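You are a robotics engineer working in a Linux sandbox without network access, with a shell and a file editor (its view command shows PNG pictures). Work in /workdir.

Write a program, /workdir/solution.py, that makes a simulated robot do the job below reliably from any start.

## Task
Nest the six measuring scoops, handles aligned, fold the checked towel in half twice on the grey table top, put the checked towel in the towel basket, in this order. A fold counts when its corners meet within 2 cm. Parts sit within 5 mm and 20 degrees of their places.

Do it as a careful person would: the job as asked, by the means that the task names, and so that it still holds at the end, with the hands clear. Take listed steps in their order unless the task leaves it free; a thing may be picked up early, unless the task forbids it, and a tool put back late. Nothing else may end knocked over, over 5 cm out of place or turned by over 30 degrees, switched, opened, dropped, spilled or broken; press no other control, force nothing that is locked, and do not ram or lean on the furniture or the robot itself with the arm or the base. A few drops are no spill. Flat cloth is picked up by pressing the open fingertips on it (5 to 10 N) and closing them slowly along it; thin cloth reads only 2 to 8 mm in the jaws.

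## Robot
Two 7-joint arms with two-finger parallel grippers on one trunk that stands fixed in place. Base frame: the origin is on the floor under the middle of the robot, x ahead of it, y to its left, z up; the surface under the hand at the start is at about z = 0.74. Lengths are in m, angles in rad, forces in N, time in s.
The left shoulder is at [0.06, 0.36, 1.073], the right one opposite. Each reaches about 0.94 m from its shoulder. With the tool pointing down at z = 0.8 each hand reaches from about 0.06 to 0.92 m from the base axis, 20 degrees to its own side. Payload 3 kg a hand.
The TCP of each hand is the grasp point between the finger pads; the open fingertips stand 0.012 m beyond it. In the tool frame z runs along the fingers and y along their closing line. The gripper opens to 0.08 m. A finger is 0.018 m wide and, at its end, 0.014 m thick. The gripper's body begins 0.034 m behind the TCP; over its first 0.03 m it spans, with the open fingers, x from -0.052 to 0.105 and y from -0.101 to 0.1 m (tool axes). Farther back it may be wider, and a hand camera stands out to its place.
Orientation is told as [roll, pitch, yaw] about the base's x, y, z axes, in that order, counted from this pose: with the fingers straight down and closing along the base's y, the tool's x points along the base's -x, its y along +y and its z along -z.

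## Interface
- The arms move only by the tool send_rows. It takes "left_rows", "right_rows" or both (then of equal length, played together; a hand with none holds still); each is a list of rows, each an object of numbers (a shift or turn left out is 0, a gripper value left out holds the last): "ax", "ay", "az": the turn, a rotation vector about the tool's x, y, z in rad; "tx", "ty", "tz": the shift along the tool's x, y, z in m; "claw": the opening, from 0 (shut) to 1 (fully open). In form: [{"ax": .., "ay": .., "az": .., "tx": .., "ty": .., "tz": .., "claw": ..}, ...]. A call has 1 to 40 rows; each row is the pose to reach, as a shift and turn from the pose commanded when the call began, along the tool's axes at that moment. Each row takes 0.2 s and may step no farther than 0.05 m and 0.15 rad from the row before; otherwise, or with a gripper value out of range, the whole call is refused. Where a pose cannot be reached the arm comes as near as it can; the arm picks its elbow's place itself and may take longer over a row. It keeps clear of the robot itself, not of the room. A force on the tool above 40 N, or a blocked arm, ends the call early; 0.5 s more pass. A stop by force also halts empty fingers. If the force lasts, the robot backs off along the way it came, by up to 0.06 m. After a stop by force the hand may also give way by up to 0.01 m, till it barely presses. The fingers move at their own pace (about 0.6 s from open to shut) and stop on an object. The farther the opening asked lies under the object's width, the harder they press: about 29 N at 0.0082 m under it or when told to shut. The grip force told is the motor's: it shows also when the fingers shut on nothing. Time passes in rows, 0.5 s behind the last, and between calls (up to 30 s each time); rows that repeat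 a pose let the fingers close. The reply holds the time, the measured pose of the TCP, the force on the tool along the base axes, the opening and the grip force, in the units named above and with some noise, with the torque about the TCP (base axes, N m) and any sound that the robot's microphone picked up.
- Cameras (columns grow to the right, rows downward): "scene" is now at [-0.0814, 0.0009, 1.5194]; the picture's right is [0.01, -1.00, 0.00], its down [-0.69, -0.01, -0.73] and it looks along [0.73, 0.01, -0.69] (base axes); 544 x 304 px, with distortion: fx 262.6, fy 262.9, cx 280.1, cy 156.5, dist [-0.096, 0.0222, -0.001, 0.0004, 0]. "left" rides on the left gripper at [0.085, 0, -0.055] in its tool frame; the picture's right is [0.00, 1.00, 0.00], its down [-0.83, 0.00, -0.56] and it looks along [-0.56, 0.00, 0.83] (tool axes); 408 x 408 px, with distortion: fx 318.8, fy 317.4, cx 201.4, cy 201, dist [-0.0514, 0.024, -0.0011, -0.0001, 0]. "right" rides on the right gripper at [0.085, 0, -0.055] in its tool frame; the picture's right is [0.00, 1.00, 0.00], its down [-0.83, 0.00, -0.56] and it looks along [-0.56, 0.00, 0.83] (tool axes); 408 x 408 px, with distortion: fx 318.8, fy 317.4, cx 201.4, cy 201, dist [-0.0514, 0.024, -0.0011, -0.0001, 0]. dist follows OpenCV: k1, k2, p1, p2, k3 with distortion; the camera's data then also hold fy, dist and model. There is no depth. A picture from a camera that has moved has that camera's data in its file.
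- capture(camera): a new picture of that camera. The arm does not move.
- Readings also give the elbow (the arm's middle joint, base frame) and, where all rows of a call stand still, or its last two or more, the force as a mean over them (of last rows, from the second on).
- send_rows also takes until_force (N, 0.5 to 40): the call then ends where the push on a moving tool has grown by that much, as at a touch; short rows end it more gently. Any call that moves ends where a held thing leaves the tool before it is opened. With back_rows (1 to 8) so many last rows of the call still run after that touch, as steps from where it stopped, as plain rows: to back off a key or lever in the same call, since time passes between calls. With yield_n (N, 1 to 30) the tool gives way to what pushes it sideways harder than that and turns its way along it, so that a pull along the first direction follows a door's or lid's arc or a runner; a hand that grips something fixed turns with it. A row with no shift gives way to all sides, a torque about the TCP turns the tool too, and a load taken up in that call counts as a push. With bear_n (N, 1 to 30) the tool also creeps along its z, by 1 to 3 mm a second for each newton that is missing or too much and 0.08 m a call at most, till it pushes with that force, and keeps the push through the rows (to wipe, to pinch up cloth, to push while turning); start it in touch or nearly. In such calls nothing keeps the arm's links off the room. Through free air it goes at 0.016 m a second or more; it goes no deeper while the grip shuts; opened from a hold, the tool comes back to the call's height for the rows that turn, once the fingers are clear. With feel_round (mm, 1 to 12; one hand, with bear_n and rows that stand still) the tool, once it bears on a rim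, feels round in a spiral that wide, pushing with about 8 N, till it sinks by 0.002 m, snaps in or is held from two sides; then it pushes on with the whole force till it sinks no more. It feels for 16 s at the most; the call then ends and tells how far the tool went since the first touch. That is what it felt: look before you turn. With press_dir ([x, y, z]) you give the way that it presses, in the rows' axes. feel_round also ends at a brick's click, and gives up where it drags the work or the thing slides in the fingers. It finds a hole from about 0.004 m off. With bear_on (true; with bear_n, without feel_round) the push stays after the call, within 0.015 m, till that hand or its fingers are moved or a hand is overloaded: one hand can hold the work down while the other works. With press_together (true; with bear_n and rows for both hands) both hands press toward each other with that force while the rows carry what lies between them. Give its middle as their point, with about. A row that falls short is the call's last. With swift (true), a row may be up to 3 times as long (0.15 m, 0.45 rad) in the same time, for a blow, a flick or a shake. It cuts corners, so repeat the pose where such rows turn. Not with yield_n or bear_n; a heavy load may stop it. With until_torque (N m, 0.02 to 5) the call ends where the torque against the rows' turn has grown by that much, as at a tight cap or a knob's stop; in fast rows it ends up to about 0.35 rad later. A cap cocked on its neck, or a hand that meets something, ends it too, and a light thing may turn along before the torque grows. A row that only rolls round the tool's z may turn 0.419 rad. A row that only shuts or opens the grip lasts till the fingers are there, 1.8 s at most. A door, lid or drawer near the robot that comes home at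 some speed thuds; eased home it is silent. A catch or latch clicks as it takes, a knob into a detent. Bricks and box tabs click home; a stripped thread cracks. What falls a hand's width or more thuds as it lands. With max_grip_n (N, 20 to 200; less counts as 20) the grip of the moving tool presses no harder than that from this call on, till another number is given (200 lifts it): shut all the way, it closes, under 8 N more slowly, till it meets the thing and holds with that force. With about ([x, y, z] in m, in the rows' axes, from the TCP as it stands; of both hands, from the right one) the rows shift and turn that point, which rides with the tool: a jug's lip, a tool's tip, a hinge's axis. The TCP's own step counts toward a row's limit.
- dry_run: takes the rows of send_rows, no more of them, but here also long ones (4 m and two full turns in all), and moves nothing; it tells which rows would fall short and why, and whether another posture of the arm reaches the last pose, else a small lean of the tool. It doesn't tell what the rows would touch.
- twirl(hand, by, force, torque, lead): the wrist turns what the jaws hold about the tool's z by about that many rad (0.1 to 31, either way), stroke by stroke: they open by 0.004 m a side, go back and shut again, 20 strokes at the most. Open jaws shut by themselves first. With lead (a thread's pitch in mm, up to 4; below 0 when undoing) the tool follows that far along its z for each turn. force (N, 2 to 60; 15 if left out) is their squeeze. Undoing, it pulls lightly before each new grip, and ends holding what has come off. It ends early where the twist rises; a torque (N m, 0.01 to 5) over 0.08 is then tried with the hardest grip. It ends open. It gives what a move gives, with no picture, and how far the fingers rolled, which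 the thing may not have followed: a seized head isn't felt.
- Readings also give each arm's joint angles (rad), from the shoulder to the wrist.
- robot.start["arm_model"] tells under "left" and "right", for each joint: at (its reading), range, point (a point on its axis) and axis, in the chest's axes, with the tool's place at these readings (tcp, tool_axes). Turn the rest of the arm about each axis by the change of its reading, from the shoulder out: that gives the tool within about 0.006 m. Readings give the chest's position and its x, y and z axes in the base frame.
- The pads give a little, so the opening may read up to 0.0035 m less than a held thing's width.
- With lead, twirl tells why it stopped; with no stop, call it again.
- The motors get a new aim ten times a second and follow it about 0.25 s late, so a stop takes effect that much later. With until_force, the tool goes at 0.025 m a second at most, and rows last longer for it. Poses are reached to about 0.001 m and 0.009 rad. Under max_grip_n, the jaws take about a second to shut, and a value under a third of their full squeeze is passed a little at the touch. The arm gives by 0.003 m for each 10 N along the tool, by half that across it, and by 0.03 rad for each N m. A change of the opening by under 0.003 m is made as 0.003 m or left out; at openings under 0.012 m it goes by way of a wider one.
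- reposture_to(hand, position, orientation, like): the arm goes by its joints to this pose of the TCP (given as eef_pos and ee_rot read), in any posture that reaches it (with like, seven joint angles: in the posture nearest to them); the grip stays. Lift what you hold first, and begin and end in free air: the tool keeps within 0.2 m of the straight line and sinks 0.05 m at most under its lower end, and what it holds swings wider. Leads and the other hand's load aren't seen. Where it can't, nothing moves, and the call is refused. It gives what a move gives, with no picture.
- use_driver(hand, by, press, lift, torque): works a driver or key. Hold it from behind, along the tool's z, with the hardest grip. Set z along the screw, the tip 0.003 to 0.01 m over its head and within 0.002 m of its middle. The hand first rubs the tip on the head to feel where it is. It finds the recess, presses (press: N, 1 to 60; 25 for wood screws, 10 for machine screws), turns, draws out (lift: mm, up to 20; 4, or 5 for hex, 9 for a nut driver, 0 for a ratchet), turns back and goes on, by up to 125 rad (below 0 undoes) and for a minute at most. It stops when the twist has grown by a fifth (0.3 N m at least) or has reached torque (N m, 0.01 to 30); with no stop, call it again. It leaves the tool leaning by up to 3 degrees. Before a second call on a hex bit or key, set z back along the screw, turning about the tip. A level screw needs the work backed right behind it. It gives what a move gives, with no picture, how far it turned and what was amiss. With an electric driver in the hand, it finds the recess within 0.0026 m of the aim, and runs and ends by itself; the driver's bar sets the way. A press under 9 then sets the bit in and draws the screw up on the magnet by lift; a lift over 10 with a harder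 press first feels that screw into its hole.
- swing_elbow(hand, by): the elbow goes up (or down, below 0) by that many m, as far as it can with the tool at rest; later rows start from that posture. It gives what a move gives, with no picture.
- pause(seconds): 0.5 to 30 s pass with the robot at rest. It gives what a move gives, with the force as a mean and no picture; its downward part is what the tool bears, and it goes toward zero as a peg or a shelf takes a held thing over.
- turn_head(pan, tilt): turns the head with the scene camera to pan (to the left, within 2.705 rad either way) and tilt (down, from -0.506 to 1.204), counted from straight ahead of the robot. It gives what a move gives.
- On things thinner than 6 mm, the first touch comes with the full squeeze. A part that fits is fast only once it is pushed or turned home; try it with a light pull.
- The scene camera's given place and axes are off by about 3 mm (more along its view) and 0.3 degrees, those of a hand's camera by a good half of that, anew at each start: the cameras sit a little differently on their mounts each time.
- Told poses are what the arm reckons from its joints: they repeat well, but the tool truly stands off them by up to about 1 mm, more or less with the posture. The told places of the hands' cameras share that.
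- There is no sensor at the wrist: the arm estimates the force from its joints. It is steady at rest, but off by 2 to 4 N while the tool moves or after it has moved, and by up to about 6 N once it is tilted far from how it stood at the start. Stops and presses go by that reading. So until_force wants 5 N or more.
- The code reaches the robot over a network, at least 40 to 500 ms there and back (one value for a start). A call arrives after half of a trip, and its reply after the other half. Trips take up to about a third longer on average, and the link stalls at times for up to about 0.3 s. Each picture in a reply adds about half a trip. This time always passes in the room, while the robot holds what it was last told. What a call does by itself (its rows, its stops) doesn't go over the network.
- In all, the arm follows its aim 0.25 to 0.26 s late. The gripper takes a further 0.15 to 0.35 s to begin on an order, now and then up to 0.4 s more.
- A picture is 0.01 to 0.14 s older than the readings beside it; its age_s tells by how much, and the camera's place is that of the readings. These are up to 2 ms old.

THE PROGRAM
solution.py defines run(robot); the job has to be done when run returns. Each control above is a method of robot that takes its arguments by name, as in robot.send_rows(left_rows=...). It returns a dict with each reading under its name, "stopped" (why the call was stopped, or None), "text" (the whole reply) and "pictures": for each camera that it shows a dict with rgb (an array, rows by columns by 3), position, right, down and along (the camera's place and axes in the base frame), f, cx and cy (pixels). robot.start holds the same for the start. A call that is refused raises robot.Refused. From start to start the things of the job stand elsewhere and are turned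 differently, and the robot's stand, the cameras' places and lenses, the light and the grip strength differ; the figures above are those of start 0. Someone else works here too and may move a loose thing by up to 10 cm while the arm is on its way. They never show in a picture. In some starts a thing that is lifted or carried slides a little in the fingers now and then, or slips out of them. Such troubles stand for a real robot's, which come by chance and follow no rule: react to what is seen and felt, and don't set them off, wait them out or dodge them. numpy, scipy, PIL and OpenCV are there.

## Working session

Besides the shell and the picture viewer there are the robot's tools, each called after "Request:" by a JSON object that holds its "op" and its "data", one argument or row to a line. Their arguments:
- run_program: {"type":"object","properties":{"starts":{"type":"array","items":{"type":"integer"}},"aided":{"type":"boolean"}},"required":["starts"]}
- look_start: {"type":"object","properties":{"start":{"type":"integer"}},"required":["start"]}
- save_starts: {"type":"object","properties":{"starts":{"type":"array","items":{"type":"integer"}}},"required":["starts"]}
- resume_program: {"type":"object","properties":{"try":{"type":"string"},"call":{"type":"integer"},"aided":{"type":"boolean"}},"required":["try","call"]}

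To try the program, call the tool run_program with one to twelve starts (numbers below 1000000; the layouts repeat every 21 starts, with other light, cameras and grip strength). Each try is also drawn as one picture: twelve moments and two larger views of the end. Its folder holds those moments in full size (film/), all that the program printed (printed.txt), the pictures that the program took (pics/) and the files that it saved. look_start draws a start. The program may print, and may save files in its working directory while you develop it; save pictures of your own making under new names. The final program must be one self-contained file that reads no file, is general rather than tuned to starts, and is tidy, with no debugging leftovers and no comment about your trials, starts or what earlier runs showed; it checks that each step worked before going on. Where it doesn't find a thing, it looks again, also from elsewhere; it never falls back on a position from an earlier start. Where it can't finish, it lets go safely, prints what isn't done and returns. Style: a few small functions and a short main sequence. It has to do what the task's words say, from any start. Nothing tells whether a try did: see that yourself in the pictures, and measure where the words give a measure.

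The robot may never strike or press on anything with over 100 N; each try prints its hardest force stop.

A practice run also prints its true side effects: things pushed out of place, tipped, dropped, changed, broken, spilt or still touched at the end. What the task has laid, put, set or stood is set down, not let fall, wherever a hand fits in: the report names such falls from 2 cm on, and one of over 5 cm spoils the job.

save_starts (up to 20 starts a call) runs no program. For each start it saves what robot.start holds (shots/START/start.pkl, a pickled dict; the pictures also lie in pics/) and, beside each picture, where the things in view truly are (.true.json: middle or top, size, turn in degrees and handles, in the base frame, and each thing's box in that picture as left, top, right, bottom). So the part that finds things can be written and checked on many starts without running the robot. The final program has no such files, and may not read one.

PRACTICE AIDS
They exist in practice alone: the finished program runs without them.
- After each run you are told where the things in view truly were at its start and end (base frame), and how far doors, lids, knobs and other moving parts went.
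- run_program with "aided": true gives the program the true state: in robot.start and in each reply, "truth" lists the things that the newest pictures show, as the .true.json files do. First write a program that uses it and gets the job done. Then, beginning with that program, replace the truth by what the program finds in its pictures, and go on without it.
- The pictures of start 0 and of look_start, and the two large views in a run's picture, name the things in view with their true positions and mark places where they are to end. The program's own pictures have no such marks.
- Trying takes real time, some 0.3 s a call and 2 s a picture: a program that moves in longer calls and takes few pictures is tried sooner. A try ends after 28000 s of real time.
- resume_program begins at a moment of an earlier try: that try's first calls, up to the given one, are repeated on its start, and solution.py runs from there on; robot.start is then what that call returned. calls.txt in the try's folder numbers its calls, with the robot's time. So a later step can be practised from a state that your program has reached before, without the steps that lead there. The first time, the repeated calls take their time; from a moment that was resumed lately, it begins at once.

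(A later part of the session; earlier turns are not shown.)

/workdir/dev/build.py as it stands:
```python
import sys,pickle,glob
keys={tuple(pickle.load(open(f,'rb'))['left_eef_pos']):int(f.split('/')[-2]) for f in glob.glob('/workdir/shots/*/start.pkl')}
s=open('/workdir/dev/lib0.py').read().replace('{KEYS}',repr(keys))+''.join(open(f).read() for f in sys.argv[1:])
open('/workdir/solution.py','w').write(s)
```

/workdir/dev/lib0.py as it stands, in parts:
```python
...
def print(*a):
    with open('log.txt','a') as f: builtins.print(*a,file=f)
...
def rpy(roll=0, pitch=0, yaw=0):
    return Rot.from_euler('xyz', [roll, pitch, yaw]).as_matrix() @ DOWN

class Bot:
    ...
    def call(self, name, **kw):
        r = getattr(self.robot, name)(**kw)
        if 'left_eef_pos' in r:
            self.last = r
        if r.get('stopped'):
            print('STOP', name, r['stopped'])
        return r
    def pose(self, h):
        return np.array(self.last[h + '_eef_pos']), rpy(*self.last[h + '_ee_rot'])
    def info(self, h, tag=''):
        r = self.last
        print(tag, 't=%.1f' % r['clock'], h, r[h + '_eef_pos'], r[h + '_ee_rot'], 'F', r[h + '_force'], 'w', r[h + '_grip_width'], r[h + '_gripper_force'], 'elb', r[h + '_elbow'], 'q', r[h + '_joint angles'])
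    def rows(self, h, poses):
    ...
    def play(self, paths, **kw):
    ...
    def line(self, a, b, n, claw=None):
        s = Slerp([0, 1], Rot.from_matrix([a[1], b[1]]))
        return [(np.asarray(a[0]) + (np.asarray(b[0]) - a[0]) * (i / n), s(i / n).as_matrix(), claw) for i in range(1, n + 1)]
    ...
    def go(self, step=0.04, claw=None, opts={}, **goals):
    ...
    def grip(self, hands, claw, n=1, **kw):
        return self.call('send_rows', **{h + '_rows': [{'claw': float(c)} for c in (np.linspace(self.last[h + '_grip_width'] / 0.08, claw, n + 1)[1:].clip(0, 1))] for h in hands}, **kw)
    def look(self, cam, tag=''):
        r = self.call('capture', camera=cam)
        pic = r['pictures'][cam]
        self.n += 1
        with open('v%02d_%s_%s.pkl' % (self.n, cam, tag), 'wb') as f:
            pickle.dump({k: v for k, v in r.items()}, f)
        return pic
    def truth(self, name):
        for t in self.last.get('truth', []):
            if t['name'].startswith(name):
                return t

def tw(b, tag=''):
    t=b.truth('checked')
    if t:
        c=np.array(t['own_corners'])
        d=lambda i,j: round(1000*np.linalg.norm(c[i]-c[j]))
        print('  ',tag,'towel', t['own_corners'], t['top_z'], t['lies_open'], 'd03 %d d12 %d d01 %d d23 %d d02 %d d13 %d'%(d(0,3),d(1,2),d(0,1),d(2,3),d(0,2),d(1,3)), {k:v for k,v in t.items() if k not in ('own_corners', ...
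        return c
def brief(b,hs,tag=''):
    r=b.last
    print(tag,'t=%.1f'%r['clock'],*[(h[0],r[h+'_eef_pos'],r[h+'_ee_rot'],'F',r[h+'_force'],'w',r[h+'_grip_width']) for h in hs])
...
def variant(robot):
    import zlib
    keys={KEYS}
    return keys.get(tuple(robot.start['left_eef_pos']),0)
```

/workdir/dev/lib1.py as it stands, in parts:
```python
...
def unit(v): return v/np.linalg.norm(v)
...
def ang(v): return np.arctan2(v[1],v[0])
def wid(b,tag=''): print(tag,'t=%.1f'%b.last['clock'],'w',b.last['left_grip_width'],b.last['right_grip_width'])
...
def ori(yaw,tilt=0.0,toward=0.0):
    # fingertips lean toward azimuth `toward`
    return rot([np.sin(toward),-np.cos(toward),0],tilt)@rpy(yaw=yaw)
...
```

Request:
{"op": "run_program", "data": {
  "starts": [0,2,5,6,7,17],
  "aided": true
}}

```text
start 0: the program ran to its end; ended at 103 s after 47 calls; force stops 0; side effects: none; picture: runs/016_start0/film.png
truly, at the start (base frame, m): orange measuring scoop middle [0.735, 0.281, 0.769], turned 90.0 degrees; yellow measuring scoop middle [0.835, 0.276, 0.769], turned 90.0 degrees; purple measuring scoop middle [0.785, 0.358, 0.769], turned -90.0 degrees; red measuring scoop middle [0.677, 0.362, 0.769], turned -90.0 degrees; blue measuring scoop middle [0.589, 0.373, 0.768], turned -90.0 degrees; checked towel middle [0.725, -0.074, 0.741], its own corners [[0.55, 0.135, 0.741], [0.577, -0.287, 0.741], [0.893, -0.277, 0.741], [0.866, 0.145, 0.742]], 100% lying open; grey table top top [0.78, -0.06, 0.74], turned -90.0 degrees; towel basket top [0.723, -0.44, 0.744], turned -90.0 degrees; teal measuring scoop middle [0.625, 0.285, 0.769], turned 90.0 degrees; door lever middle [0.389, 0.622, 1.021], turned to -0.0 degrees (shut 0.0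, open 40.0); draining tray middle [0.723, 0.315, 0.747], turned -90.0 degrees
truly, at the end (base frame, m): orange measuring scoop middle [0.735, 0.281, 0.769], turned 90.0 degrees; yellow measuring scoop middle [0.835, 0.276, 0.769], turned 90.0 degrees; red measuring scoop middle [0.677, 0.362, 0.769], turned -90.0 degrees; blue measuring scoop middle [0.589, 0.373, 0.768], turned -90.0 degrees; checked towel middle [0.675, -0.057, 0.751], its own corners [[0.731, 0.064, 0.741], [0.675, -0.029, 0.741], [0.786, -0.015, 0.741], [0.729, 0.078, 0.741]], 31% lying open; grey table top top [0.78, -0.06, 0.74], turned -90.0 degrees; towel basket top [0.723, -0.44, 0.744], turned -90.0 degrees; teal measuring scoop middle [0.625, 0.285, 0.769], turned 90.0 degrees; draining tray middle [0.723, 0.315, 0.747], turned -90.0 degrees; door lever middle [0.389, 0.622, 1.021], turned to -0.0 degrees (shut 0.0, open 40.0)
truly, parts that move: door lever turns from 0 (shut) to 40 (open) degrees: -0 at the start, -0 to -0 on the way, -0 at the end

start 2: the program ran to its end; ended at 108 s after 47 calls; force stops 0; side effects: none; picture: runs/016_start2/film.png
truly, at the start (base frame, m): orange measuring scoop middle [0.735, 0.231, 0.769], turned 90.0 degrees; yellow measuring scoop middle [0.835, 0.226, 0.769], turned 90.0 degrees; purple measuring scoop middle [0.785, 0.308, 0.769], turned -90.0 degrees; red measuring scoop middle [0.677, 0.312, 0.769], turned -90.0 degrees; blue measuring scoop middle [0.589, 0.323, 0.768], turned -90.0 degrees; checked towel middle [0.782, -0.121, 0.741], its own corners [[0.616, 0.095, 0.741], [0.626, -0.328, 0.741], [0.942, -0.331, 0.741], [0.932, 0.092, 0.742]], 100% lying open; grey table top top [0.78, -0.11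, 0.74], turned -90.0 degrees; towel basket top [0.723, -0.49, 0.744], turned -90.0 degrees; teal measuring scoop middle [0.625, 0.235, 0.769], turned 90.0 degrees; draining tray middle [0.723, 0.265, 0.747], turned -90.0 degrees; door lever middle [0.389, 0.572, 1.021], turned to -0.0 degrees (shut 0.0, open 40.0)
truly, at the end (base frame, m): orange measuring scoop middle [0.735, 0.231, 0.769], turned 90.0 degrees; yellow measuring scoop middle [0.835, 0.226, 0.769], turned 90.0 degrees; purple measuring scoop middle [0.785, 0.308, 0.769], turned -90.0 degrees; red measuring scoop middle [0.677, 0.312, 0.769], turned -90.0 degrees; blue measuring scoop middle [0.589, 0.323, 0.768], turned -90.0 degrees; checked towel middle [0.646, -0.093, 0.744], its own corners [[0.706, 0.009, 0.741], [0.739, -0.014, 0.741], [0.718, 0.022, 0.741], [0.729, -0.005, 0.743]], 29% lying open; grey table top top [0.78, -0.11, 0.74], turned -90.0 degrees; towel basket top [0.723, -0.49, 0.744], turned -90.0 degrees; teal measuring scoop middle [0.625, 0.235, 0.769], turned 90.0 degrees; door lever middle [0.389, 0.572, 1.021], turned to -0.0 degrees (shut 0.0, open 40.0); draining tray middle [0.723, 0.265, 0.747], turned -90.0 degrees
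truly, parts that move: door lever turns from 0 (shut) to 40 (open) degrees: -0 at the start, -0 to -0 on the way, -0 at the end

start 5: the program ran to its end; ended at 114 s after 47 calls; force stops 0; side effects: none; picture: runs/016_start5/film.png
truly, at the start (base frame, m): orange measuring scoop middle [0.735, 0.281, 0.769], turned 90.0 degrees; yellow measuring scoop middle [0.835, 0.276, 0.769], turned 90.0 degrees; purple measuring scoop middle [0.785, 0.358, 0.769], turned -90.0 degrees; red measuring scoop middle [0.677, 0.362, 0.769], turned -90.0 degrees; blue measuring scoop middle [0.589, 0.373, 0.768], turned -90.0 degrees; checked towel middle [0.777, -0.064, 0.741], its own corners [[0.618, 0.157, 0.741], [0.614, -0.266, 0.741], [0.93, -0.279, 0.741], [0.933, 0.145, 0.742]], 100% lying open; grey table top top [0.78, -0.06, 0.74], turned -90.0 degrees; towel basket top [0.723, -0.44, 0.744], turned -90.0 degrees; door lever middle [0.389, 0.622, 1.021], turned to -0.0 degrees (shut 0.0, open 40.0); teal measuring scoop middle [0.625, 0.285, 0.769], turned 90.0 degrees; draining tray middle [0.723, 0.315, 0.747], turned -90.0 degrees
truly, at the end (base frame, m): orange measuring scoop middle [0.735, 0.281, 0.769], turned 90.0 degrees; yellow measuring scoop middle [0.835, 0.276, 0.769], turned 90.0 degrees; red measuring scoop middle [0.677, 0.362, 0.769], turned -90.0 degrees; blue measuring scoop middle [0.589, 0.373, 0.768], turned -90.0 degrees; checked towel middle [0.658, -0.037, 0.745], its own corners [[0.714, 0.082, 0.741], [0.744, 0.055, 0.741], [0.741, 0.051, 0.743], [0.729, 0.064, 0.745]], 28% lying open; grey table top top [0.78, -0.06, 0.74], turned -90.0 degrees; towel basket top [0.723, -0.44, 0.744], turned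 -90.0 degrees; teal measuring scoop middle [0.625, 0.285, 0.769], turned 90.0 degrees; draining tray middle [0.723, 0.315, 0.747], turned -90.0 degrees; door lever middle [0.389, 0.622, 1.021], turned to -0.0 degrees (shut 0.0, open 40.0)
truly, parts that move: door lever turns from 0 (shut) to 40 (open) degrees: -0 at the start, -0 to -0 on the way, -0 at the end

start 6: the program ran to its end; ended at 112 s after 47 calls; force stops 0; side effects: none; picture: runs/016_start6/film.png
truly, at the start (base frame, m): orange measuring scoop middle [0.735, 0.331, 0.769], turned 90.0 degrees; yellow measuring scoop middle [0.835, 0.326, 0.769], turned 90.0 degrees; purple measuring scoop middle [0.785, 0.408, 0.769], turned -90.0 degrees; red measuring scoop middle [0.677, 0.412, 0.769], turned -90.0 degrees; blue measuring scoop middle [0.589, 0.423, 0.768], turned -90.0 degrees; checked towel middle [0.699, -0.012, 0.741], its own corners [[0.515, 0.189, 0.741], [0.561, -0.232, 0.741], [0.876, -0.207, 0.741], [0.83, 0.213, 0.742]], 100% lying open; grey table top top [0.78, -0.01, 0.74], turned -90.0 degrees; towel basket top [0.723, -0.39, 0.744], turned -90.0 degrees; door lever middle [0.389, 0.672, 1.021], turned to -0.0 degrees (shut 0.0, open 40.0); teal measuring scoop middle [0.625, 0.335, 0.769], turned 90.0 degrees; draining tray middle [0.723, 0.365, 0.747], turned -90.0 degrees; door middle [0.1, 0.672, 0.999], turned to 0.0 degrees (shut 0.0, open 100.0)
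truly, at the end (base frame, m): orange measuring scoop middle [0.735, 0.331, 0.769], turned 90.0 degrees; yellow measuring scoop middle [0.835, 0.326, 0.769], turned 90.0 degrees; red measuring scoop middle [0.677, 0.412, 0.769], turned -90.0 degrees; blue measuring scoop middle [0.589, 0.423, 0.768], turned -90.0 degrees; checked towel middle [0.652, 0.008, 0.744], its own corners [[0.716, 0.11, 0.741], [0.734, 0.089, 0.741], [0.728, 0.118, 0.742], [0.711, 0.128, 0.744]], 29% lying open; grey table top top [0.78, -0.01, 0.74], turned -90.0 degrees; towel basket top [0.723, -0.39, 0.744], turned -90.0 degrees; teal measuring scoop middle [0.625, 0.335, 0.769], turned 90.0 degrees; draining tray middle [0.723, 0.365, 0.747], turned -90.0 degrees; door lever middle [0.389, 0.672, 1.021], turned to -0.0 degrees (shut 0.0, open 40.0)
truly, parts that move: door lever turns from 0 (shut) to 40 (open) degrees: -0 at the start, -0 to -0 on the way, -0 at the end; door turns from 0 (shut) to 100 (open) degrees: 0 at the start, 0 to 0 on the way, 0 at the end

start 7: the program ran to its end; ended at 91 s after 47 calls; force stops 0; side effects: none; picture: runs/016_start7/film.png
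truly, at the start (base frame, m): orange measuring scoop middle [0.735, 0.381, 0.769], turned 90.0 degrees; yellow measuring scoop middle [0.835, 0.377, 0.769], turned 90.0 degrees; purple measuring scoop middle [0.785, 0.458, 0.769], turned -90.0 degrees; red measuring scoop middle [0.677, 0.462, 0.769], turned -90.0 degrees; blue measuring scoop middle [0.589, 0.473, 0.768], turned -90.0 degrees; checked towel middle [0.706, 0.058, 0.741], its own corners [[0.524, 0.261, 0.741], [0.566, -0.16, 0.741], [0.881, -0.139, 0.741], [0.839, 0.282, 0.742]], 100% lying open; grey table top top [0.78, 0.04, 0.74], turned -90.0 degrees; towel basket top [0.723, -0.34, 0.744], turned -90.0 degrees; teal measuring scoop middle [0.625, 0.386, 0.769], turned 90.0 degrees; towel basket middle [0.723, -0.34, 0.76], turned -90.0 degrees; door lever middle [0.389, 0.722, 1.021], turned to -0.0 degrees (shut 0.0, open 40.0); draining tray middle [0.723, 0.415, 0.747], turned -90.0 degrees
truly, at the end (base frame, m): orange measuring scoop middle [0.735, 0.381, 0.769], turned 90.0 degrees; red measuring scoop middle [0.677, 0.462, 0.769], turned -90.0 degrees; blue measuring scoop middle [0.589, 0.473, 0.768], turned -90.0 degrees; checked towel middle [0.661, 0.023, 0.744], its own corners [[0.744, 0.114, 0.742], [0.726, 0.139, 0.742], [0.731, 0.138, 0.741], [0.742, 0.099, 0.742]], 29% lying open; grey table top top [0.78, 0.04, 0.74], turned -90.0 degrees; towel basket top [0.723, -0.34, 0.744], turned -90.0 degrees; teal measuring scoop middle [0.625, 0.386, 0.769], turned 90.0 degrees; draining tray middle [0.723, 0.415, 0.747], turned -90.0 degrees; door lever middle [0.389, 0.722, 1.021], turned to -0.0 degrees (shut 0.0, open 40.0); towel basket middle [0.723, -0.34, 0.76],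 turned -90.0 degrees
truly, parts that move: door lever turns from 0 (shut) to 40 (open) degrees: -0 at the start, -0 to -0 on the way, -0 at the end

start 17: the program ran to its end; ended at 94 s after 47 calls; force stops 0; side effects: none; picture: runs/016_start17/film.png
truly, at the start (base frame, m): orange measuring scoop middle [0.735, 0.381, 0.769], turned 90.0 degrees; yellow measuring scoop middle [0.835, 0.377, 0.769], turned 90.0 degrees; purple measuring scoop middle [0.785, 0.458, 0.769], turned -90.0 degrees; red measuring scoop middle [0.677, 0.462, 0.769], turned -90.0 degrees; blue measuring scoop middle [0.589, 0.473, 0.768], turned -90.0 degrees; checked towel middle [0.774, 0.058, 0.741], its own corners [[0.601, 0.269, 0.741], [0.624, -0.153, 0.741], [0.94, -0.147, 0.741], [0.917, 0.276, 0.742]], 100% lying open; grey table top top [0.78, 0.04, 0.74], turned -90.0 degrees; towel basket top [0.723, -0.34, 0.744], turned -90.0 degrees; door lever middle [0.389, 0.722, 1.021], turned to -0.0 degrees (shut 0.0, open 40.0); teal measuring scoop middle [0.625, 0.386, 0.769], turned 90.0 degrees; draining tray middle [0.723, 0.415, 0.747], turned -90.0 degrees; door middle [0.1, 0.722, 0.999], turned to 0.0 degrees (shut 0.0, open 100.0)
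truly, at the end (base frame, m): orange measuring scoop middle [0.735, 0.381, 0.769], turned 90.0 degrees; red measuring scoop middle [0.677, 0.462, 0.769], turned -90.0 degrees; blue measuring scoop middle [0.589, 0.473, 0.768], turned -90.0 degrees; checked towel middle [0.661, 0.024, 0.744], its own corners [[0.743, 0.123, 0.741], [0.728, 0.132, 0.743], [0.726, 0.134, 0.741], [0.742, 0.109, 0.741]], 28% lying open; grey table top top [0.78, 0.04, 0.74], turned -90.0 degrees; towel basket top [0.723, -0.34, 0.744], turned -90.0 degrees; teal measuring scoop middle [0.625, 0.386, 0.769], turned 90.0 degrees; draining tray middle [0.723, 0.415, 0.747], turned -90.0 degrees; door lever middle [0.389, 0.722, 1.021], turned to -0.0 degrees (shut 0.0, open 40.0); towel basket middle [0.723, -0.34, 0.76], turned -90.0 degrees
truly, parts that move: door lever turns from 0 (shut) to 40 (open) degrees: -0 at the start, -0 to -0 on the way, -0 at the end; door turns from 0 (shut) to 100 (open) degrees: 0 at the start, 0 to 0 on the way, 0 at the end
```

```bash
cd /workdir; for d in runs/016_*; do echo == $d; cat $d/log.txt | grep -v levelled | sed -E 's/ towel / /; s/\{\}//' | cut -c1-210; done
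```

```text
== runs/016_start0
VARIANT 0.05 0.05 0.02 0.25 0.3
   start [[0.55, 0.135, 0.741], [0.577, -0.287, 0.741], [0.893, -0.277, 0.741], [0.866, 0.145, 0.742]] 0.743 1.0 d03 316 d12 316 d01 423 d23 423 d02 536 d13 520 
   slid [[0.53, 0.158, 0.741], [0.498, -0.264, 0.739], [0.813, -0.297, 0.741], [0.845, 0.123, 0.742]] 0.742 1.0 d03 317 d12 317 d01 423 d23 421 d02 536 d13 520 
pose [ 0.6715 -0.07  ] -0.08726642329718615 wanted [ 0.668 -0.07 ] -0.1
pinched t=37.1 w 0.0027 0.0024
   pinched [[0.525, 0.135, 0.741], [0.501, -0.245, 0.741], [0.816, -0.274, 0.741], [0.84, 0.106, 0.742]] 0.756 0.93 d03 316 d12 316 d01 381 d23 381 d02 502 d13 488 
lift3 t=38.7 w 0.0027 0.0024
lift t=41.3 w 0.0027 0.0024
   hang [[0.508, -0.054, 0.752], [0.517, -0.062, 0.757], [0.832, -0.082, 0.751], [0.823, -0.071, 0.753]] 0.964 0.06 d03 315 d12 316 d01 13 d23 14 d02 325 d13 306 
turned t=45.8 w 0.0025 0.0024
   hang [[0.798, 0.117, 0.756], [0.793, 0.106, 0.758], [0.796, -0.207, 0.759], [0.815, -0.197, 0.763]] 0.969 0.07 d03 315 d12 313 d01 12 d23 22 d02 324 d13 304 
   down [[0.78, 0.118, 0.741], [0.772, 0.105, 0.741], [0.768, -0.209, 0.741], [0.777, -0.198, 0.744]] 0.766 0.49 d03 316 d12 314 d01 15 d23 15 d02 327 d13 303 
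   fold1 [[0.779, 0.118, 0.741], [0.77, 0.104, 0.741], [0.768, -0.21, 0.741], [0.777, -0.198, 0.744]] 0.755 0.52 d03 316 d12 314 d01 17 d23 15 d02 328 d13 302 
   turned [[0.592, 0.093, 0.741], [0.603, 0.082, 0.741], [0.91, 0.015, 0.741], [0.901, 0.025, 0.744]] 0.755 0.52 d03 316 d12 314 d01 16 d23 14 d02 327 d13 303 
pinched t=88.0 w 0.0106 0.0052
   pinched [[0.612, 0.088, 0.742], [0.621, 0.077, 0.741], [0.892, 0.024, 0.741], [0.88, 0.034, 0.744]] 0.762 0.46 d03 273 d12 276 d01 14 d23 16 d02 287 d13 263 
lift3 t=89.5 w 0.0105 0.0052
lift t=92.3 w 0.0105 0.0052
RES hang max 151 mean [0.765 0.024 0.753] rel [[17, 36, 3], [-74, -56, -12], [32, -34, -12], [25, 54, 21]] top 0.915 open 0.14
RES down max 119 mean [0.73  0.024 0.741] rel [[1, 40, 0], [-55, -54, 0], [55, -40, 0], [-1, 54, 0]] top 0.785 open 0.29
RES fold2 max 119 mean [0.73  0.024 0.741] rel [[1, 40, 0], [-55, -54, 0], [56, -40, 0], [-1, 54, 0]] top 0.785 open 0.31
== runs/016_start17
VARIANT 0.08 0.05 0.025 0.25 0.35
   start [[0.601, 0.269, 0.741], [0.624, -0.153, 0.741], [0.94, -0.147, 0.741], [0.917, 0.276, 0.742]] 0.743 1.0 d03 316 d12 316 d01 423 d23 424 d02 537 d13 520 
   slid [[0.49, 0.248, 0.73], [0.537, -0.172, 0.741], [0.852, -0.144, 0.741], [0.802, 0.273, 0.742]] 0.743 1.0 d03 313 d12 316 d01 423 d23 420 d02 534 d13 518 
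pose [0.6703 0.0513] 0.10426154329169392 wanted [0.668 0.05 ] 0.1
pinched t=33.7 w 0.0028 0.0032
   pinched [[0.492, 0.211, 0.734], [0.531, -0.136, 0.741], [0.846, -0.112, 0.741], [0.806, 0.238, 0.742]] 0.77 0.86 d03 315 d12 316 d01 349 d23 352 d02 479 d13 464 
lift3 t=35.5 w 0.0024 0.0024
lift t=38.1 w 0.0024 0.0024
   hang [[0.505, 0.046, 0.767], [0.517, 0.028, 0.771], [0.83, 0.073, 0.768], [0.82, 0.074, 0.772]] 0.98 0.06 d03 316 d12 316 d01 22 d23 11 d02 326 d13 306 
turned t=42.7 w 0.0024 0.0024
   hang [[0.792, -0.141, 0.774], [0.795, -0.128, 0.777], [0.808, 0.187, 0.776], [0.772, 0.172, 0.781]] 0.985 0.08 d03 314 d12 315 d01 14 d23 39 d02 328 d13 301 
   down [[0.756, -0.139, 0.741], [0.76, -0.128, 0.743], [0.762, 0.188, 0.741], [0.74, 0.177, 0.741]] 0.784 0.49 d03 316 d12 316 d01 12 d23 25 d02 327 d13 306 
   fold1 [[0.755, -0.138, 0.741], [0.758, -0.126, 0.743], [0.762, 0.19, 0.741], [0.74, 0.178, 0.741]] 0.759 0.53 d03 316 d12 316 d01 13 d23 25 d02 328 d13 305 
   turned [[0.894, 0.124, 0.741], [0.883, 0.128, 0.743], [0.566, 0.133, 0.741], [0.579, 0.113, 0.741]] 0.755 0.53 d03 315 d12 317 d01 12 d23 24 d02 328 d13 304 
pinched t=78.1 w 0.0035 0.0038
   pinched [[0.869, 0.126, 0.741], [0.857, 0.128, 0.743], [0.59, 0.132, 0.742], [0.593, 0.11, 0.741]] 0.76 0.46 d03 276 d12 267 d01 12 d23 22 d02 279 d13 265 
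lift3 t=79.9 w 0.0035 0.0038
lift t=82.5 w 0.0035 0.0038
RES hang max 33 mean [0.797 0.124 0.762] rel [[2, -2, -4], [8, 6, 14], [-6, 11, -1], [-5, -15, -8]] top 0.916 open 0.08
RES down max 29 mean [0.734 0.126 0.742] rel [[8, -2, -1], [-7, 8, 1], [-8, 10, -1], [7, -15, -1]] top 0.772 open 0.26
RES fold2 max 29 mean [0.735 0.124 0.742] rel [[8, -2, -1], [-7, 8, 1], [-9, 10, -1], [7, -16, -1]] top 0.765 open 0.28
== runs/016_start2
VARIANT 0.06 0.08 0.02 0.25 0.3
   start [[0.616, 0.095, 0.741], [0.626, -0.328, 0.741], [0.942, -0.331, 0.741], [0.932, 0.092, 0.742]] 0.743 1.0 d03 316 d12 316 d01 423 d23 423 d02 536 d13 520 
   slid [[0.532, 0.111, 0.741], [0.499, -0.312, 0.74], [0.814, -0.344, 0.741], [0.846, 0.074, 0.742]] 0.742 1.0 d03 316 d12 317 d01 424 d23 419 d02 535 d13 519 
pose [ 0.6728 -0.1177] -0.0887026626428157 wanted [ 0.668 -0.12 ] -0.1
pinched t=34.9 w 0.003 0.0118
   pinched [[0.522, 0.077, 0.741], [0.497, -0.279, 0.739], [0.811, -0.32, 0.741], [0.838, 0.053, 0.742]] 0.769 0.9 d03 317 d12 317 d01 357 d23 374 d02 491 d13 476 
lift3 t=37.2 w 0.003 0.0116
lift t=39.9 w 0.003 0.0116
   hang [[0.506, -0.101, 0.771], [0.51, -0.108, 0.775], [0.823, -0.136, 0.752], [0.821, -0.108, 0.771]] 0.977 0.09 d03 315 d12 315 d01 9 d23 34 d02 319 d13 311 
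turned t=44.7 w 0.003 0.011
   hang [[0.777, 0.071, 0.779], [0.77, 0.07, 0.78], [0.787, -0.244, 0.751], [0.799, -0.243, 0.775]] 0.98 0.09 d03 315 d12 316 d01 7 d23 27 d02 316 d13 314 
   down [[0.764, 0.065, 0.743], [0.757, 0.065, 0.741], [0.768, -0.252, 0.741], [0.745, -0.251, 0.743]] 0.777 0.49 d03 317 d12 317 d01 7 d23 23 d02 317 d13 316 
   fold1 [[0.764, 0.062, 0.743], [0.757, 0.061, 0.741], [0.767, -0.255, 0.741], [0.744, -0.254, 0.743]] 0.756 0.52 d03 317 d12 316 d01 7 d23 23 d02 317 d13 315 
   turned [[0.569, 0.017, 0.743], [0.569, 0.011, 0.741], [0.885, 0.028, 0.741], [0.885, 0.005, 0.743]] 0.756 0.52 d03 316 d12 316 d01 6 d23 23 d02 316 d13 316 
pinched t=89.6 w 0.0063 0.0068
   pinched [[0.608, 0.018, 0.742], [0.607, 0.012, 0.741], [0.856, 0.024, 0.742], [0.85, 0.005, 0.743]] 0.772 0.41 d03 242 d12 249 d01 6 d23 20 d02 248 d13 243 
lift3 t=91.8 w 0.0038 0.0067
lift t=95.3 w 0.0038 0.0065
RES hang max 55 mean [0.788 0.008 0.774] rel [[-26, 3, -1], [-3, -17, -21], [14, 20, 16], [15, -6, 6]] top 0.927 open 0.09
RES down max 41 mean [0.722 0.003 0.741] rel [[-17, 6, 0], [16, -17, 0], [-5, 19, 0], [7, -8, 2]] top 0.785 open 0.25
RES fold2 max 41 mean [0.723 0.003 0.741] rel [[-17, 6, 0], [16, -17, 0], [-5, 19, 0], [6, -8, 2]] top 0.765 open 0.29
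== runs/016_start5
VARIANT 0.05 0.065 0.025 0.25 0.3
   start [[0.618, 0.157, 0.741], [0.614, -0.266, 0.741], [0.93, -0.279, 0.741], [0.933, 0.145, 0.742]] 0.743 1.0 d03 315 d12 316 d01 423 d23 424 d02 536 d13 520 
   slid [[0.529, 0.159, 0.741], [0.495, -0.263, 0.738], [0.81, -0.297, 0.741], [0.843, 0.122, 0.742]] 0.742 1.0 d03 316 d12 317 d01 423 d23 420 d02 536 d13 519 
pose [ 0.6693 -0.0698] -0.09134847579659772 wanted [ 0.668 -0.07 ] -0.1
pinched t=47.4 w 0.0019 0.0027
   pinched [[0.523, 0.137, 0.741], [0.498, -0.243, 0.739], [0.813, -0.274, 0.741], [0.838, 0.106, 0.742]] 0.756 0.93 d03 317 d12 317 d01 381 d23 381 d02 503 d13 487 
lift3 t=49.7 w 0.0019 0.0027
lift t=52.5 w 0.0019 0.0027
   hang [[0.506, -0.044, 0.752], [0.515, -0.063, 0.756], [0.83, -0.08, 0.754], [0.821, -0.073, 0.755]] 0.965 0.06 d03 316 d12 315 d01 21 d23 11 d02 326 d13 306 
turned t=57.4 w 0.0019 0.0027
   hang [[0.79, 0.121, 0.758], [0.785, 0.11, 0.76], [0.788, -0.205, 0.758], [0.807, -0.194, 0.76]] 0.968 0.06 d03 315 d12 315 d01 12 d23 22 d02 326 d13 305 
   down [[0.779, 0.122, 0.742], [0.769, 0.111, 0.741], [0.772, -0.205, 0.741], [0.779, -0.195, 0.743]] 0.764 0.5 d03 317 d12 316 d01 15 d23 12 d02 327 d13 306 
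   fold1 [[0.778, 0.121, 0.742], [0.768, 0.111, 0.741], [0.772, -0.205, 0.741], [0.779, -0.195, 0.743]] 0.755 0.52 d03 316 d12 316 d01 14 d23 12 d02 326 d13 306 
   turned [[0.565, 0.068, 0.742], [0.576, 0.058, 0.741], [0.892, 0.066, 0.741], [0.881, 0.073, 0.743]] 0.755 0.52 d03 316 d12 316 d01 15 d23 13 d02 327 d13 305 
pinched t=96.0 w 0.0078 0.0035
   pinched [[0.595, 0.069, 0.742], [0.6, 0.057, 0.741], [0.869, 0.065, 0.741], [0.855, 0.072, 0.743]] 0.765 0.44 d03 260 d12 269 d01 13 d23 16 d02 274 d13 255 
lift3 t=98.8 w 0.0038 0.0035
lift t=101.6 w 0.0038 0.0035
RES hang max 31 mean [0.798 0.06  0.765] rel [[-4, 19, 6], [-3, -6, -10], [-1, -10, -5], [7, -2, 10]] top 0.917 open 0.08
RES down max 41 mean [0.731 0.063 0.742] rel [[-18, 19, -2], [12, -8, -2], [9, -12, 0], [-2, 1, 2]] top 0.772 open 0.26
RES fold2 max 41 mean [0.732 0.063 0.742] rel [[-18, 19, -2], [12, -8, -2], [9, -12, 0], [-3, 1, 2]] top 0.77 open 0.28
== runs/016_start6
VARIANT 0.07 0.08 0.025 0.25 0.35
   start [[0.515, 0.189, 0.741], [0.561, -0.232, 0.741], [0.876, -0.207, 0.741], [0.83, 0.213, 0.742]] 0.743 1.0 d03 316 d12 316 d01 424 d23 423 d02 536 d13 520 
   slid [[0.516, 0.204, 0.741], [0.502, -0.215, 0.741], [0.818, -0.235, 0.741], [0.83, 0.187, 0.742]] 0.743 1.0 d03 314 d12 317 d01 419 d23 422 d02 533 d13 519 
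pose [ 0.6665 -0.0147] -0.0408980411950879 wanted [ 0.668 -0.02 ] -0.1
pinched t=37.8 w 0.0027 0.0042
   pinched [[0.514, 0.174, 0.741], [0.502, -0.181, 0.741], [0.818, -0.203, 0.741], [0.829, 0.153, 0.742]] 0.771 0.87 d03 316 d12 317 d01 355 d23 356 d02 484 d13 467 
lift3 t=40.4 w 0.0027 0.0027
lift t=43.2 w 0.0027 0.0027
   hang [[0.502, -0.003, 0.769], [0.512, -0.011, 0.771], [0.829, -0.017, 0.767], [0.819, -0.012, 0.769]] 0.979 0.06 d03 317 d12 317 d01 13 d23 11 d02 327 d13 307 
turned t=48.0 w 0.0026 0.0027
   hang [[0.79, 0.168, 0.778], [0.778, 0.154, 0.774], [0.798, -0.153, 0.774], [0.819, -0.145, 0.781]] 0.983 0.09 d03 314 d12 308 d01 19 d23 24 d02 321 d13 302 
   down [[0.755, 0.169, 0.742], [0.75, 0.155, 0.741], [0.742, -0.16, 0.741], [0.756, -0.146, 0.744]] 0.781 0.44 d03 315 d12 315 d01 15 d23 20 d02 329 d13 301 
   fold1 [[0.757, 0.17, 0.742], [0.752, 0.156, 0.741], [0.742, -0.159, 0.741], [0.755, -0.146, 0.744]] 0.756 0.51 d03 316 d12 315 d01 15 d23 19 d02 329 d13 302 
   turned [[0.564, 0.104, 0.742], [0.578, 0.1, 0.741], [0.894, 0.1, 0.741], [0.88, 0.113, 0.744]] 0.756 0.52 d03 316 d12 316 d01 15 d23 19 d02 330 d13 302 
pinched t=92.4 w 0.0054 0.0069
   pinched [[0.602, 0.107, 0.743], [0.609, 0.098, 0.741], [0.855, 0.106, 0.741], [0.839, 0.117, 0.744]] 0.778 0.41 d03 237 d12 246 d01 12 d23 20 d02 253 d13 231 
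lift3 t=95.5 w 0.004 0.0061
lift t=98.5 w 0.004 0.0061
RES hang max 53 mean [0.782 0.11  0.775] rel [[-9, 1, -2], [-5, -23, -11], [-4, 6, -4], [18, 16, 17]] top 0.929 open 0.07
RES down max 45 mean [0.72  0.112 0.742] rel [[-6, -2, -1], [12, -22, -1], [6, 6, 0], [-12, 16, 2]] top 0.784 open 0.25
RES fold2 max 45 mean [0.722 0.111 0.742] rel [[-6, -1, -1], [12, -22, -1], [6, 7, 0], [-11, 17, 2]] top 0.759 open 0.29
== runs/016_start7
VARIANT 0.06 0.065 0.02 0.25 0.35
   start [[0.524, 0.261, 0.741], [0.566, -0.16, 0.741], [0.881, -0.139, 0.741], [0.839, 0.282, 0.742]] 0.743 1.0 d03 316 d12 316 d01 423 d23 423 d02 536 d13 520 
   slid [[0.49, 0.248, 0.729], [0.535, -0.173, 0.741], [0.85, -0.145, 0.741], [0.802, 0.272, 0.742]] 0.743 1.0 d03 313 d12 316 d01 424 d23 420 d02 533 d13 519 
pose [0.6693 0.0505] 0.1005909931415004 wanted [0.668 0.05 ] 0.1
pinched t=28.1 w 0.0024 0.0026
   pinched [[0.488, 0.213, 0.728], [0.525, -0.142, 0.741], [0.84, -0.123, 0.741], [0.8, 0.244, 0.742]] 0.768 0.89 d03 314 d12 316 d01 357 d23 369 d02 487 d13 474 
lift3 t=29.9 w 0.0024 0.0026
lift t=32.6 w 0.0024 0.0026
   hang [[0.503, 0.043, 0.772], [0.503, 0.041, 0.776], [0.816, 0.069, 0.753], [0.817, 0.077, 0.775]] 0.977 0.09 d03 316 d12 315 d01 4 d23 23 d02 315 d13 316 
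turned t=37.3 w 0.0024 0.0026
   hang [[0.788, -0.148, 0.779], [0.791, -0.139, 0.785], [0.806, 0.174, 0.754], [0.79, 0.167, 0.775]] 0.979 0.09 d03 315 d12 315 d01 11 d23 27 d02 323 d13 306 
   down [[0.739, -0.149, 0.741], [0.759, -0.141, 0.741], [0.778, 0.174, 0.741], [0.74, 0.167, 0.741]] 0.778 0.51 d03 316 d12 316 d01 22 d23 39 d02 325 d13 309 
   fold1 [[0.739, -0.149, 0.741], [0.759, -0.142, 0.741], [0.778, 0.174, 0.741], [0.74, 0.167, 0.741]] 0.764 0.56 d03 316 d12 317 d01 21 d23 39 d02 325 d13 310 
   turned [[0.891, 0.118, 0.741], [0.881, 0.139, 0.741], [0.566, 0.14, 0.741], [0.575, 0.103, 0.741]] 0.763 0.54 d03 316 d12 315 d01 23 d23 38 d02 326 d13 308 
pinched t=75.3 w 0.0036 0.0035
   pinched [[0.868, 0.116, 0.741], [0.854, 0.138, 0.741], [0.59, 0.136, 0.741], [0.594, 0.096, 0.741]] 0.768 0.47 d03 275 d12 264 d01 26 d23 40 d02 279 d13 263 
lift3 t=77.2 w 0.0035 0.0034
lift t=79.8 w 0.0035 0.0034
RES hang max 53 mean [0.793 0.119 0.76 ] rel [[16, -9, -2], [17, 15, 16], [-20, 17, -6], [-14, -22, -8]] top 0.916 open 0.08
RES down max 43 mean [0.735 0.122 0.742] rel [[8, -8, 0], [-10, 17, 0], [-5, 16, -1], [6, -23, 0]] top 0.771 open 0.26
RES fold2 max 43 mean [0.736 0.122 0.742] rel [[8, -8, 0], [-10, 17, 0], [-5, 16, -1], [6, -23, 0]] top 0.766 open 0.29
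```

```bash
cd /workdir && cat >> dev/lib1.py <<'E'
XE=0.5225
def slide2(b,pts,tos,yaws,turn,force=5):
    b.go(claw=0.5,**{h:[([*pts[h],0.81],rpy(yaw=yaws[h])),([*pts[h],0.763],rpy(yaw=yaws[h]))] for h in pts})
    b.call('send_rows', bear_n=force, **{h+'_rows':[{}]*6 for h in pts})
    n=max(4,int(max(np.linalg.norm(pts[h]-tos[h]) for h in pts)/0.01))
    b.play({h:b.line(b.pose(h),([*tos[h],b.pose(h)[0][2]],rpy(yaw=yaws[h]+turn)),n) for h in pts},bear_n=force)
    b.go(**{h:(b.pose(h)[0]+[0,0,0.06],b.pose(h)[1]) for h in pts})
def tipN(y,dx,dz,w,th,yaw):
    zt=np.array([np.sin(th),0,-np.cos(th)]); yt=np.array([np.cos(th),0,np.sin(th)])
    return np.array([XE+dx,y,0.74+dz])-0.012*zt+w/2*yt, ori(yaw,th)
def facegrip(b,ys,yaws,th,look=True):
    W=0.08; low=-(W*np.sin(th)-0.008)
    def at(dx,dz,w=W): return {h:tipN(ys[h],dx,dz,w,th,yaws[h]) for h in ys}
    b.go(claw=1,**at(-0.055,0.03))
    b.go(step=0.02,**{h:[at(-0.055,low)[h],at(-0.004,low)[h]] for h in ys})
    brief(b,ys,'under')
    if look: [b.look(h,'under') for h in ys]
    b.go(step=0.01,**at(-0.003,0.002))
    if look: [b.look(h,'risen') for h in ys]
    b.play({h:[(*at(-0.003,0.002,w)[h],w/0.08) for w in (0.07,0.06,0.05,0.04,0.03,0.02)]+[(*at(-0.003,0.002,0.02)[h],0.0)]*2 for h in ys})
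    wid(b,'face'); brief(b,ys,'face')
    if look: [b.look(h,'shut') for h in ys]
E
cat > dev/e11.py <<'E'
def run(robot):
    b = Bot(robot)
    k=variant(robot)
    over,th={0:(0.024,0.52),2:(0.018,0.52),7:(0.032,0.52),6:(0.024,0.65)}[k]
    print('VARIANT',over,th)
    c=tw(b,'start')[:,:2]; yt=b.truth('grey')['top'][1]
    u=unit(c[0]-c[1]); n=np.array([u[1],-u[0]]); a=ang(n); L=np.linalg.norm(c[0]-c[1])
    Y={'left':1.55,'right':-1.55}
    pts={'left':c[0]-0.04*u+0.075*n,'right':c[1]+0.04*u+0.075*n}
    tos={'left':np.array([XE-over+0.075,yt+L/2-0.04]),'right':np.array([XE-over+0.075,yt-L/2+0.04])}
    slide2(b,pts,tos,{h:Y[h]+a for h in H},-a)
    c=tw(b,'slid')
    ys={'left':c[0,1]-0.015,'right':c[1,1]+0.015}
    for t in (0.5,0.6,0.7,0.8):
        print(t,robot.dry_run(**{h+'_rows':b.rows(h,[(*tipN(ys[h],-0.055,-0.03,0.08,t,Y[h]),None)]) for h in H})['text'][:300])
    facegrip(b,ys,Y,th)
    tw(b,'gripped'); b.info('left'); b.info('right')
    b.go(step=0.02,**{h:([0.56,ys[h],0.90],ori(Y[h],0.1)) for h in H}); wid(b,'up')
    c=tw(b,'up'); b.look('left','up'); b.look('scene','up')
    for h,i in zip(H,(0,1)): print(h,'corner in tool',b.pose(h)[1].T@(c[i]-b.pose(h)[0]))
    mid=(c[2]+c[3])/2; dy=mid[1]-(c[0,1]+c[1,1])/2
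    b.go(step=0.015,**{h:([c[i,0]-0.02,ys[h]+dy,0.765],ori(Y[h],-0.25)) for h,i in zip(H,(3,2))})
    tw(b,'down'); brief(b,H,'down'); b.look('left','down')
    b.grip(H,0.5,n=2)
    tw(b,'opened'); b.look('left','opened')
    b.go(step=0.015,**{h:[(b.pose(h)[0]+[0.035,0,0.0],b.pose(h)[1]),(b.pose(h)[0]+[0.04,0,0.06],b.pose(h)[1])] for h in H})
    tw(b,'fold1'); b.look('left','f1')
E
python3 dev/build.py dev/lib1.py dev/e11.py
cat > dev/logs.sh <<'E'
#!/bin/bash
for d in /workdir/runs/$1_*; do echo == $(basename $d); cat $d/log.txt | grep -v levelled | sed -E 's/ towel / /; s/\{\}//; s/0\.([0-9])/.\1/g; s/, /,/g' | cut -c1-${2:-230}; done
E
chmod +x dev/logs.sh
```

```text
(no output)
```

Request:
{"op": "run_program", "data": {
  "starts": [0,2,7,6],
  "aided": true
}}

```text
start 0: the program ran to its end; ended at 25 s after 27 calls; force stops 2, the hardest at 40 N; side effects: none; picture: runs/017_start0/film.png
truly, at the start (base frame, m): orange measuring scoop middle [0.735, 0.281, 0.769], turned 90.0 degrees; yellow measuring scoop middle [0.835, 0.276, 0.769], turned 90.0 degrees; purple measuring scoop middle [0.785, 0.358, 0.769], turned -90.0 degrees; red measuring scoop middle [0.677, 0.362, 0.769], turned -90.0 degrees; blue measuring scoop middle [0.589, 0.373, 0.768], turned -90.0 degrees; checked towel middle [0.725, -0.074, 0.741], its own corners [[0.55, 0.135, 0.741], [0.577, -0.287, 0.741], [0.893, -0.277, 0.741], [0.866, 0.145, 0.742]], 100% lying open; grey table top top [0.78, -0.06, 0.74], turned -90.0 degrees; towel basket top [0.723, -0.44, 0.744], turned -90.0 degrees; teal measuring scoop middle [0.625, 0.285, 0.769], turned 90.0 degrees; door lever middle [0.389, 0.622, 1.021], turned to -0.0 degrees (shut 0.0, open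 40.0); draining tray middle [0.723, 0.315, 0.747], turned -90.0 degrees
truly, at the end (base frame, m): orange measuring scoop middle [0.735, 0.281, 0.769], turned 90.0 degrees; yellow measuring scoop middle [0.835, 0.276, 0.769], turned 90.0 degrees; checked towel middle [0.695, -0.064, 0.741], its own corners [[0.519, 0.141, 0.741], [0.551, -0.28, 0.741], [0.867, -0.264, 0.741], [0.831, 0.158, 0.742]], 100% lying open; grey table top top [0.78, -0.06, 0.74], turned -90.0 degrees; draining tray middle [0.723, 0.315, 0.747], turned -90.0 degrees; teal measuring scoop middle [0.625, 0.285, 0.769], turned 90.0 degrees; towel basket middle [0.723, -0.44, 0.76], turned -90.0 degrees
truly, parts that move: door lever turns from 0 (shut) to 40 (open) degrees: -0 at the start, -0 to -0 on the way, -0 at the end

start 2: the program ran to its end; ended at 31 s after 27 calls; force stops 1, the hardest at 40 N; side effects: none; picture: runs/017_start2/film.png
truly, at the start (base frame, m): orange measuring scoop middle [0.735, 0.231, 0.769], turned 90.0 degrees; yellow measuring scoop middle [0.835, 0.226, 0.769], turned 90.0 degrees; purple measuring scoop middle [0.785, 0.308, 0.769], turned -90.0 degrees; red measuring scoop middle [0.677, 0.312, 0.769], turned -90.0 degrees; blue measuring scoop middle [0.589, 0.323, 0.768], turned -90.0 degrees; checked towel middle [0.782, -0.121, 0.741], its own corners [[0.616, 0.095, 0.741], [0.626, -0.328, 0.741], [0.942, -0.331, 0.741], [0.932, 0.092, 0.742]], 100% lying open; grey table top top [0.78, -0.11, 0.74], turned -90.0 degrees; towel basket top [0.723, -0.49, 0.744], turned -90.0 degrees; teal measuring scoop middle [0.625, 0.235, 0.769], turned 90.0 degrees; draining tray middle [0.723, 0.265, 0.747], turned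 -90.0 degrees; door lever middle [0.389, 0.572, 1.021], turned to -0.0 degrees (shut 0.0, open 40.0)
truly, at the end (base frame, m): orange measuring scoop middle [0.735, 0.231, 0.769], turned 90.0 degrees; yellow measuring scoop middle [0.835, 0.226, 0.769], turned 90.0 degrees; checked towel middle [0.672, -0.124, 0.741], its own corners [[0.521, 0.103, 0.741], [0.502, -0.319, 0.741], [0.816, -0.345, 0.741], [0.837, 0.078, 0.742]], 100% lying open; grey table top top [0.78, -0.11, 0.74], turned -90.0 degrees; towel basket top [0.723, -0.49, 0.744], turned -90.0 degrees; towel basket middle [0.723, -0.49, 0.76], turned -90.0 degrees; draining tray middle [0.723, 0.265, 0.747], turned -90.0 degrees; teal measuring scoop middle [0.625, 0.235, 0.769], turned 90.0 degrees
truly, parts that move: door lever turns from 0 (shut) to 40 (open) degrees: -0 at the start, -0 to -0 on the way, -0 at the end

start 7: the program ran to its end; ended at 35 s after 27 calls; force stops 0; side effects: none; picture: runs/017_start7/film.png
truly, at the start (base frame, m): orange measuring scoop middle [0.735, 0.381, 0.769], turned 90.0 degrees; yellow measuring scoop middle [0.835, 0.377, 0.769], turned 90.0 degrees; purple measuring scoop middle [0.785, 0.458, 0.769], turned -90.0 degrees; red measuring scoop middle [0.677, 0.462, 0.769], turned -90.0 degrees; blue measuring scoop middle [0.589, 0.473, 0.768], turned -90.0 degrees; checked towel middle [0.706, 0.058, 0.741], its own corners [[0.524, 0.261, 0.741], [0.566, -0.16, 0.741], [0.881, -0.139, 0.741], [0.839, 0.282, 0.742]], 100% lying open; grey table top top [0.78, 0.04, 0.74], turned -90.0 degrees; towel basket top [0.723, -0.34, 0.744], turned -90.0 degrees; teal measuring scoop middle [0.625, 0.386, 0.769],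 turned 90.0 degrees; towel basket middle [0.723, -0.34, 0.76], turned -90.0 degrees; door lever middle [0.389, 0.722, 1.021], turned to -0.0 degrees (shut 0.0, open 40.0); draining tray middle [0.723, 0.415, 0.747], turned -90.0 degrees
truly, at the end (base frame, m): orange measuring scoop middle [0.735, 0.381, 0.769], turned 90.0 degrees; yellow measuring scoop middle [0.835, 0.377, 0.769], turned 90.0 degrees; purple measuring scoop middle [0.785, 0.458, 0.769], turned -90.0 degrees; red measuring scoop middle [0.677, 0.462, 0.769], turned -90.0 degrees; blue measuring scoop middle [0.589, 0.473, 0.768], turned -90.0 degrees; checked towel middle [0.693, 0.027, 0.744], its own corners [[0.721, 0.231, 0.742], [0.684, -0.17, 0.745], [0.754, -0.184, 0.741], [0.768, 0.235, 0.742]], 47% lying open; grey table top top [0.78, 0.04, 0.74], turned -90.0 degrees; towel basket top [0.723, -0.34, 0.744], turned -90.0 degrees; towel basket middle [0.723, -0.34, 0.76], turned -90.0 degrees; teal measuring scoop middle [0.625, 0.386, 0.769], turned 90.0 degrees; draining tray middle [0.723, 0.415, 0.747], turned -90.0 degrees
truly, parts that move: door lever turns from 0 (shut) to 40 (open) degrees: -0 at the start, -0 to -0 on the way, -0 at the end

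start 6: the program ran to its end; ended at 35 s after 27 calls; force stops 1, the hardest at 40 N; side effects: none; picture: runs/017_start6/film.png
truly, at the start (base frame, m): orange measuring scoop middle [0.735, 0.331, 0.769], turned 90.0 degrees; yellow measuring scoop middle [0.835, 0.326, 0.769], turned 90.0 degrees; purple measuring scoop middle [0.785, 0.408, 0.769], turned -90.0 degrees; red measuring scoop middle [0.677, 0.412, 0.769], turned -90.0 degrees; blue measuring scoop middle [0.589, 0.423, 0.768], turned -90.0 degrees; checked towel middle [0.699, -0.012, 0.741], its own corners [[0.515, 0.189, 0.741], [0.561, -0.232, 0.741], [0.876, -0.207, 0.741], [0.83, 0.213, 0.742]], 100% lying open; grey table top top [0.78, -0.01, 0.74], turned -90.0 degrees; towel basket top [0.723, -0.39, 0.744], turned -90.0 degrees; door lever middle [0.389, 0.672, 1.021], turned to -0.0 degrees (shut 0.0, open 40.0); teal measuring scoop middle [0.625, 0.335, 0.769], turned 90.0 degrees; draining tray middle [0.723, 0.365, 0.747], turned -90.0 degrees; door middle [0.1, 0.672, 0.999], turned to 0.0 degrees (shut 0.0, open 100.0)
truly, at the end (base frame, m): orange measuring scoop middle [0.735, 0.331, 0.769], turned 90.0 degrees; yellow measuring scoop middle [0.835, 0.326, 0.769], turned 90.0 degrees; blue measuring scoop middle [0.589, 0.423, 0.768], turned -90.0 degrees; checked towel middle [0.682, -0.006, 0.741], its own corners [[0.501, 0.195, 0.739], [0.542, -0.225, 0.741], [0.858, -0.202, 0.741], [0.812, 0.219, 0.742]], 100% lying open; grey table top top [0.78, -0.01, 0.74], turned -90.0 degrees; draining tray middle [0.723, 0.365, 0.747], turned -90.0 degrees; teal measuring scoop middle [0.625, 0.335, 0.769], turned 90.0 degrees; towel basket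 middle [0.723, -0.39, 0.76], turned -90.0 degrees
truly, parts that move: door lever turns from 0 (shut) to 40 (open) degrees: -0 at the start, -0 to -0 on the way, -0 at the end; door turns from 0 (shut) to 100 (open) degrees: 0 at the start, 0 to 0 on the way, 0 at the end
```

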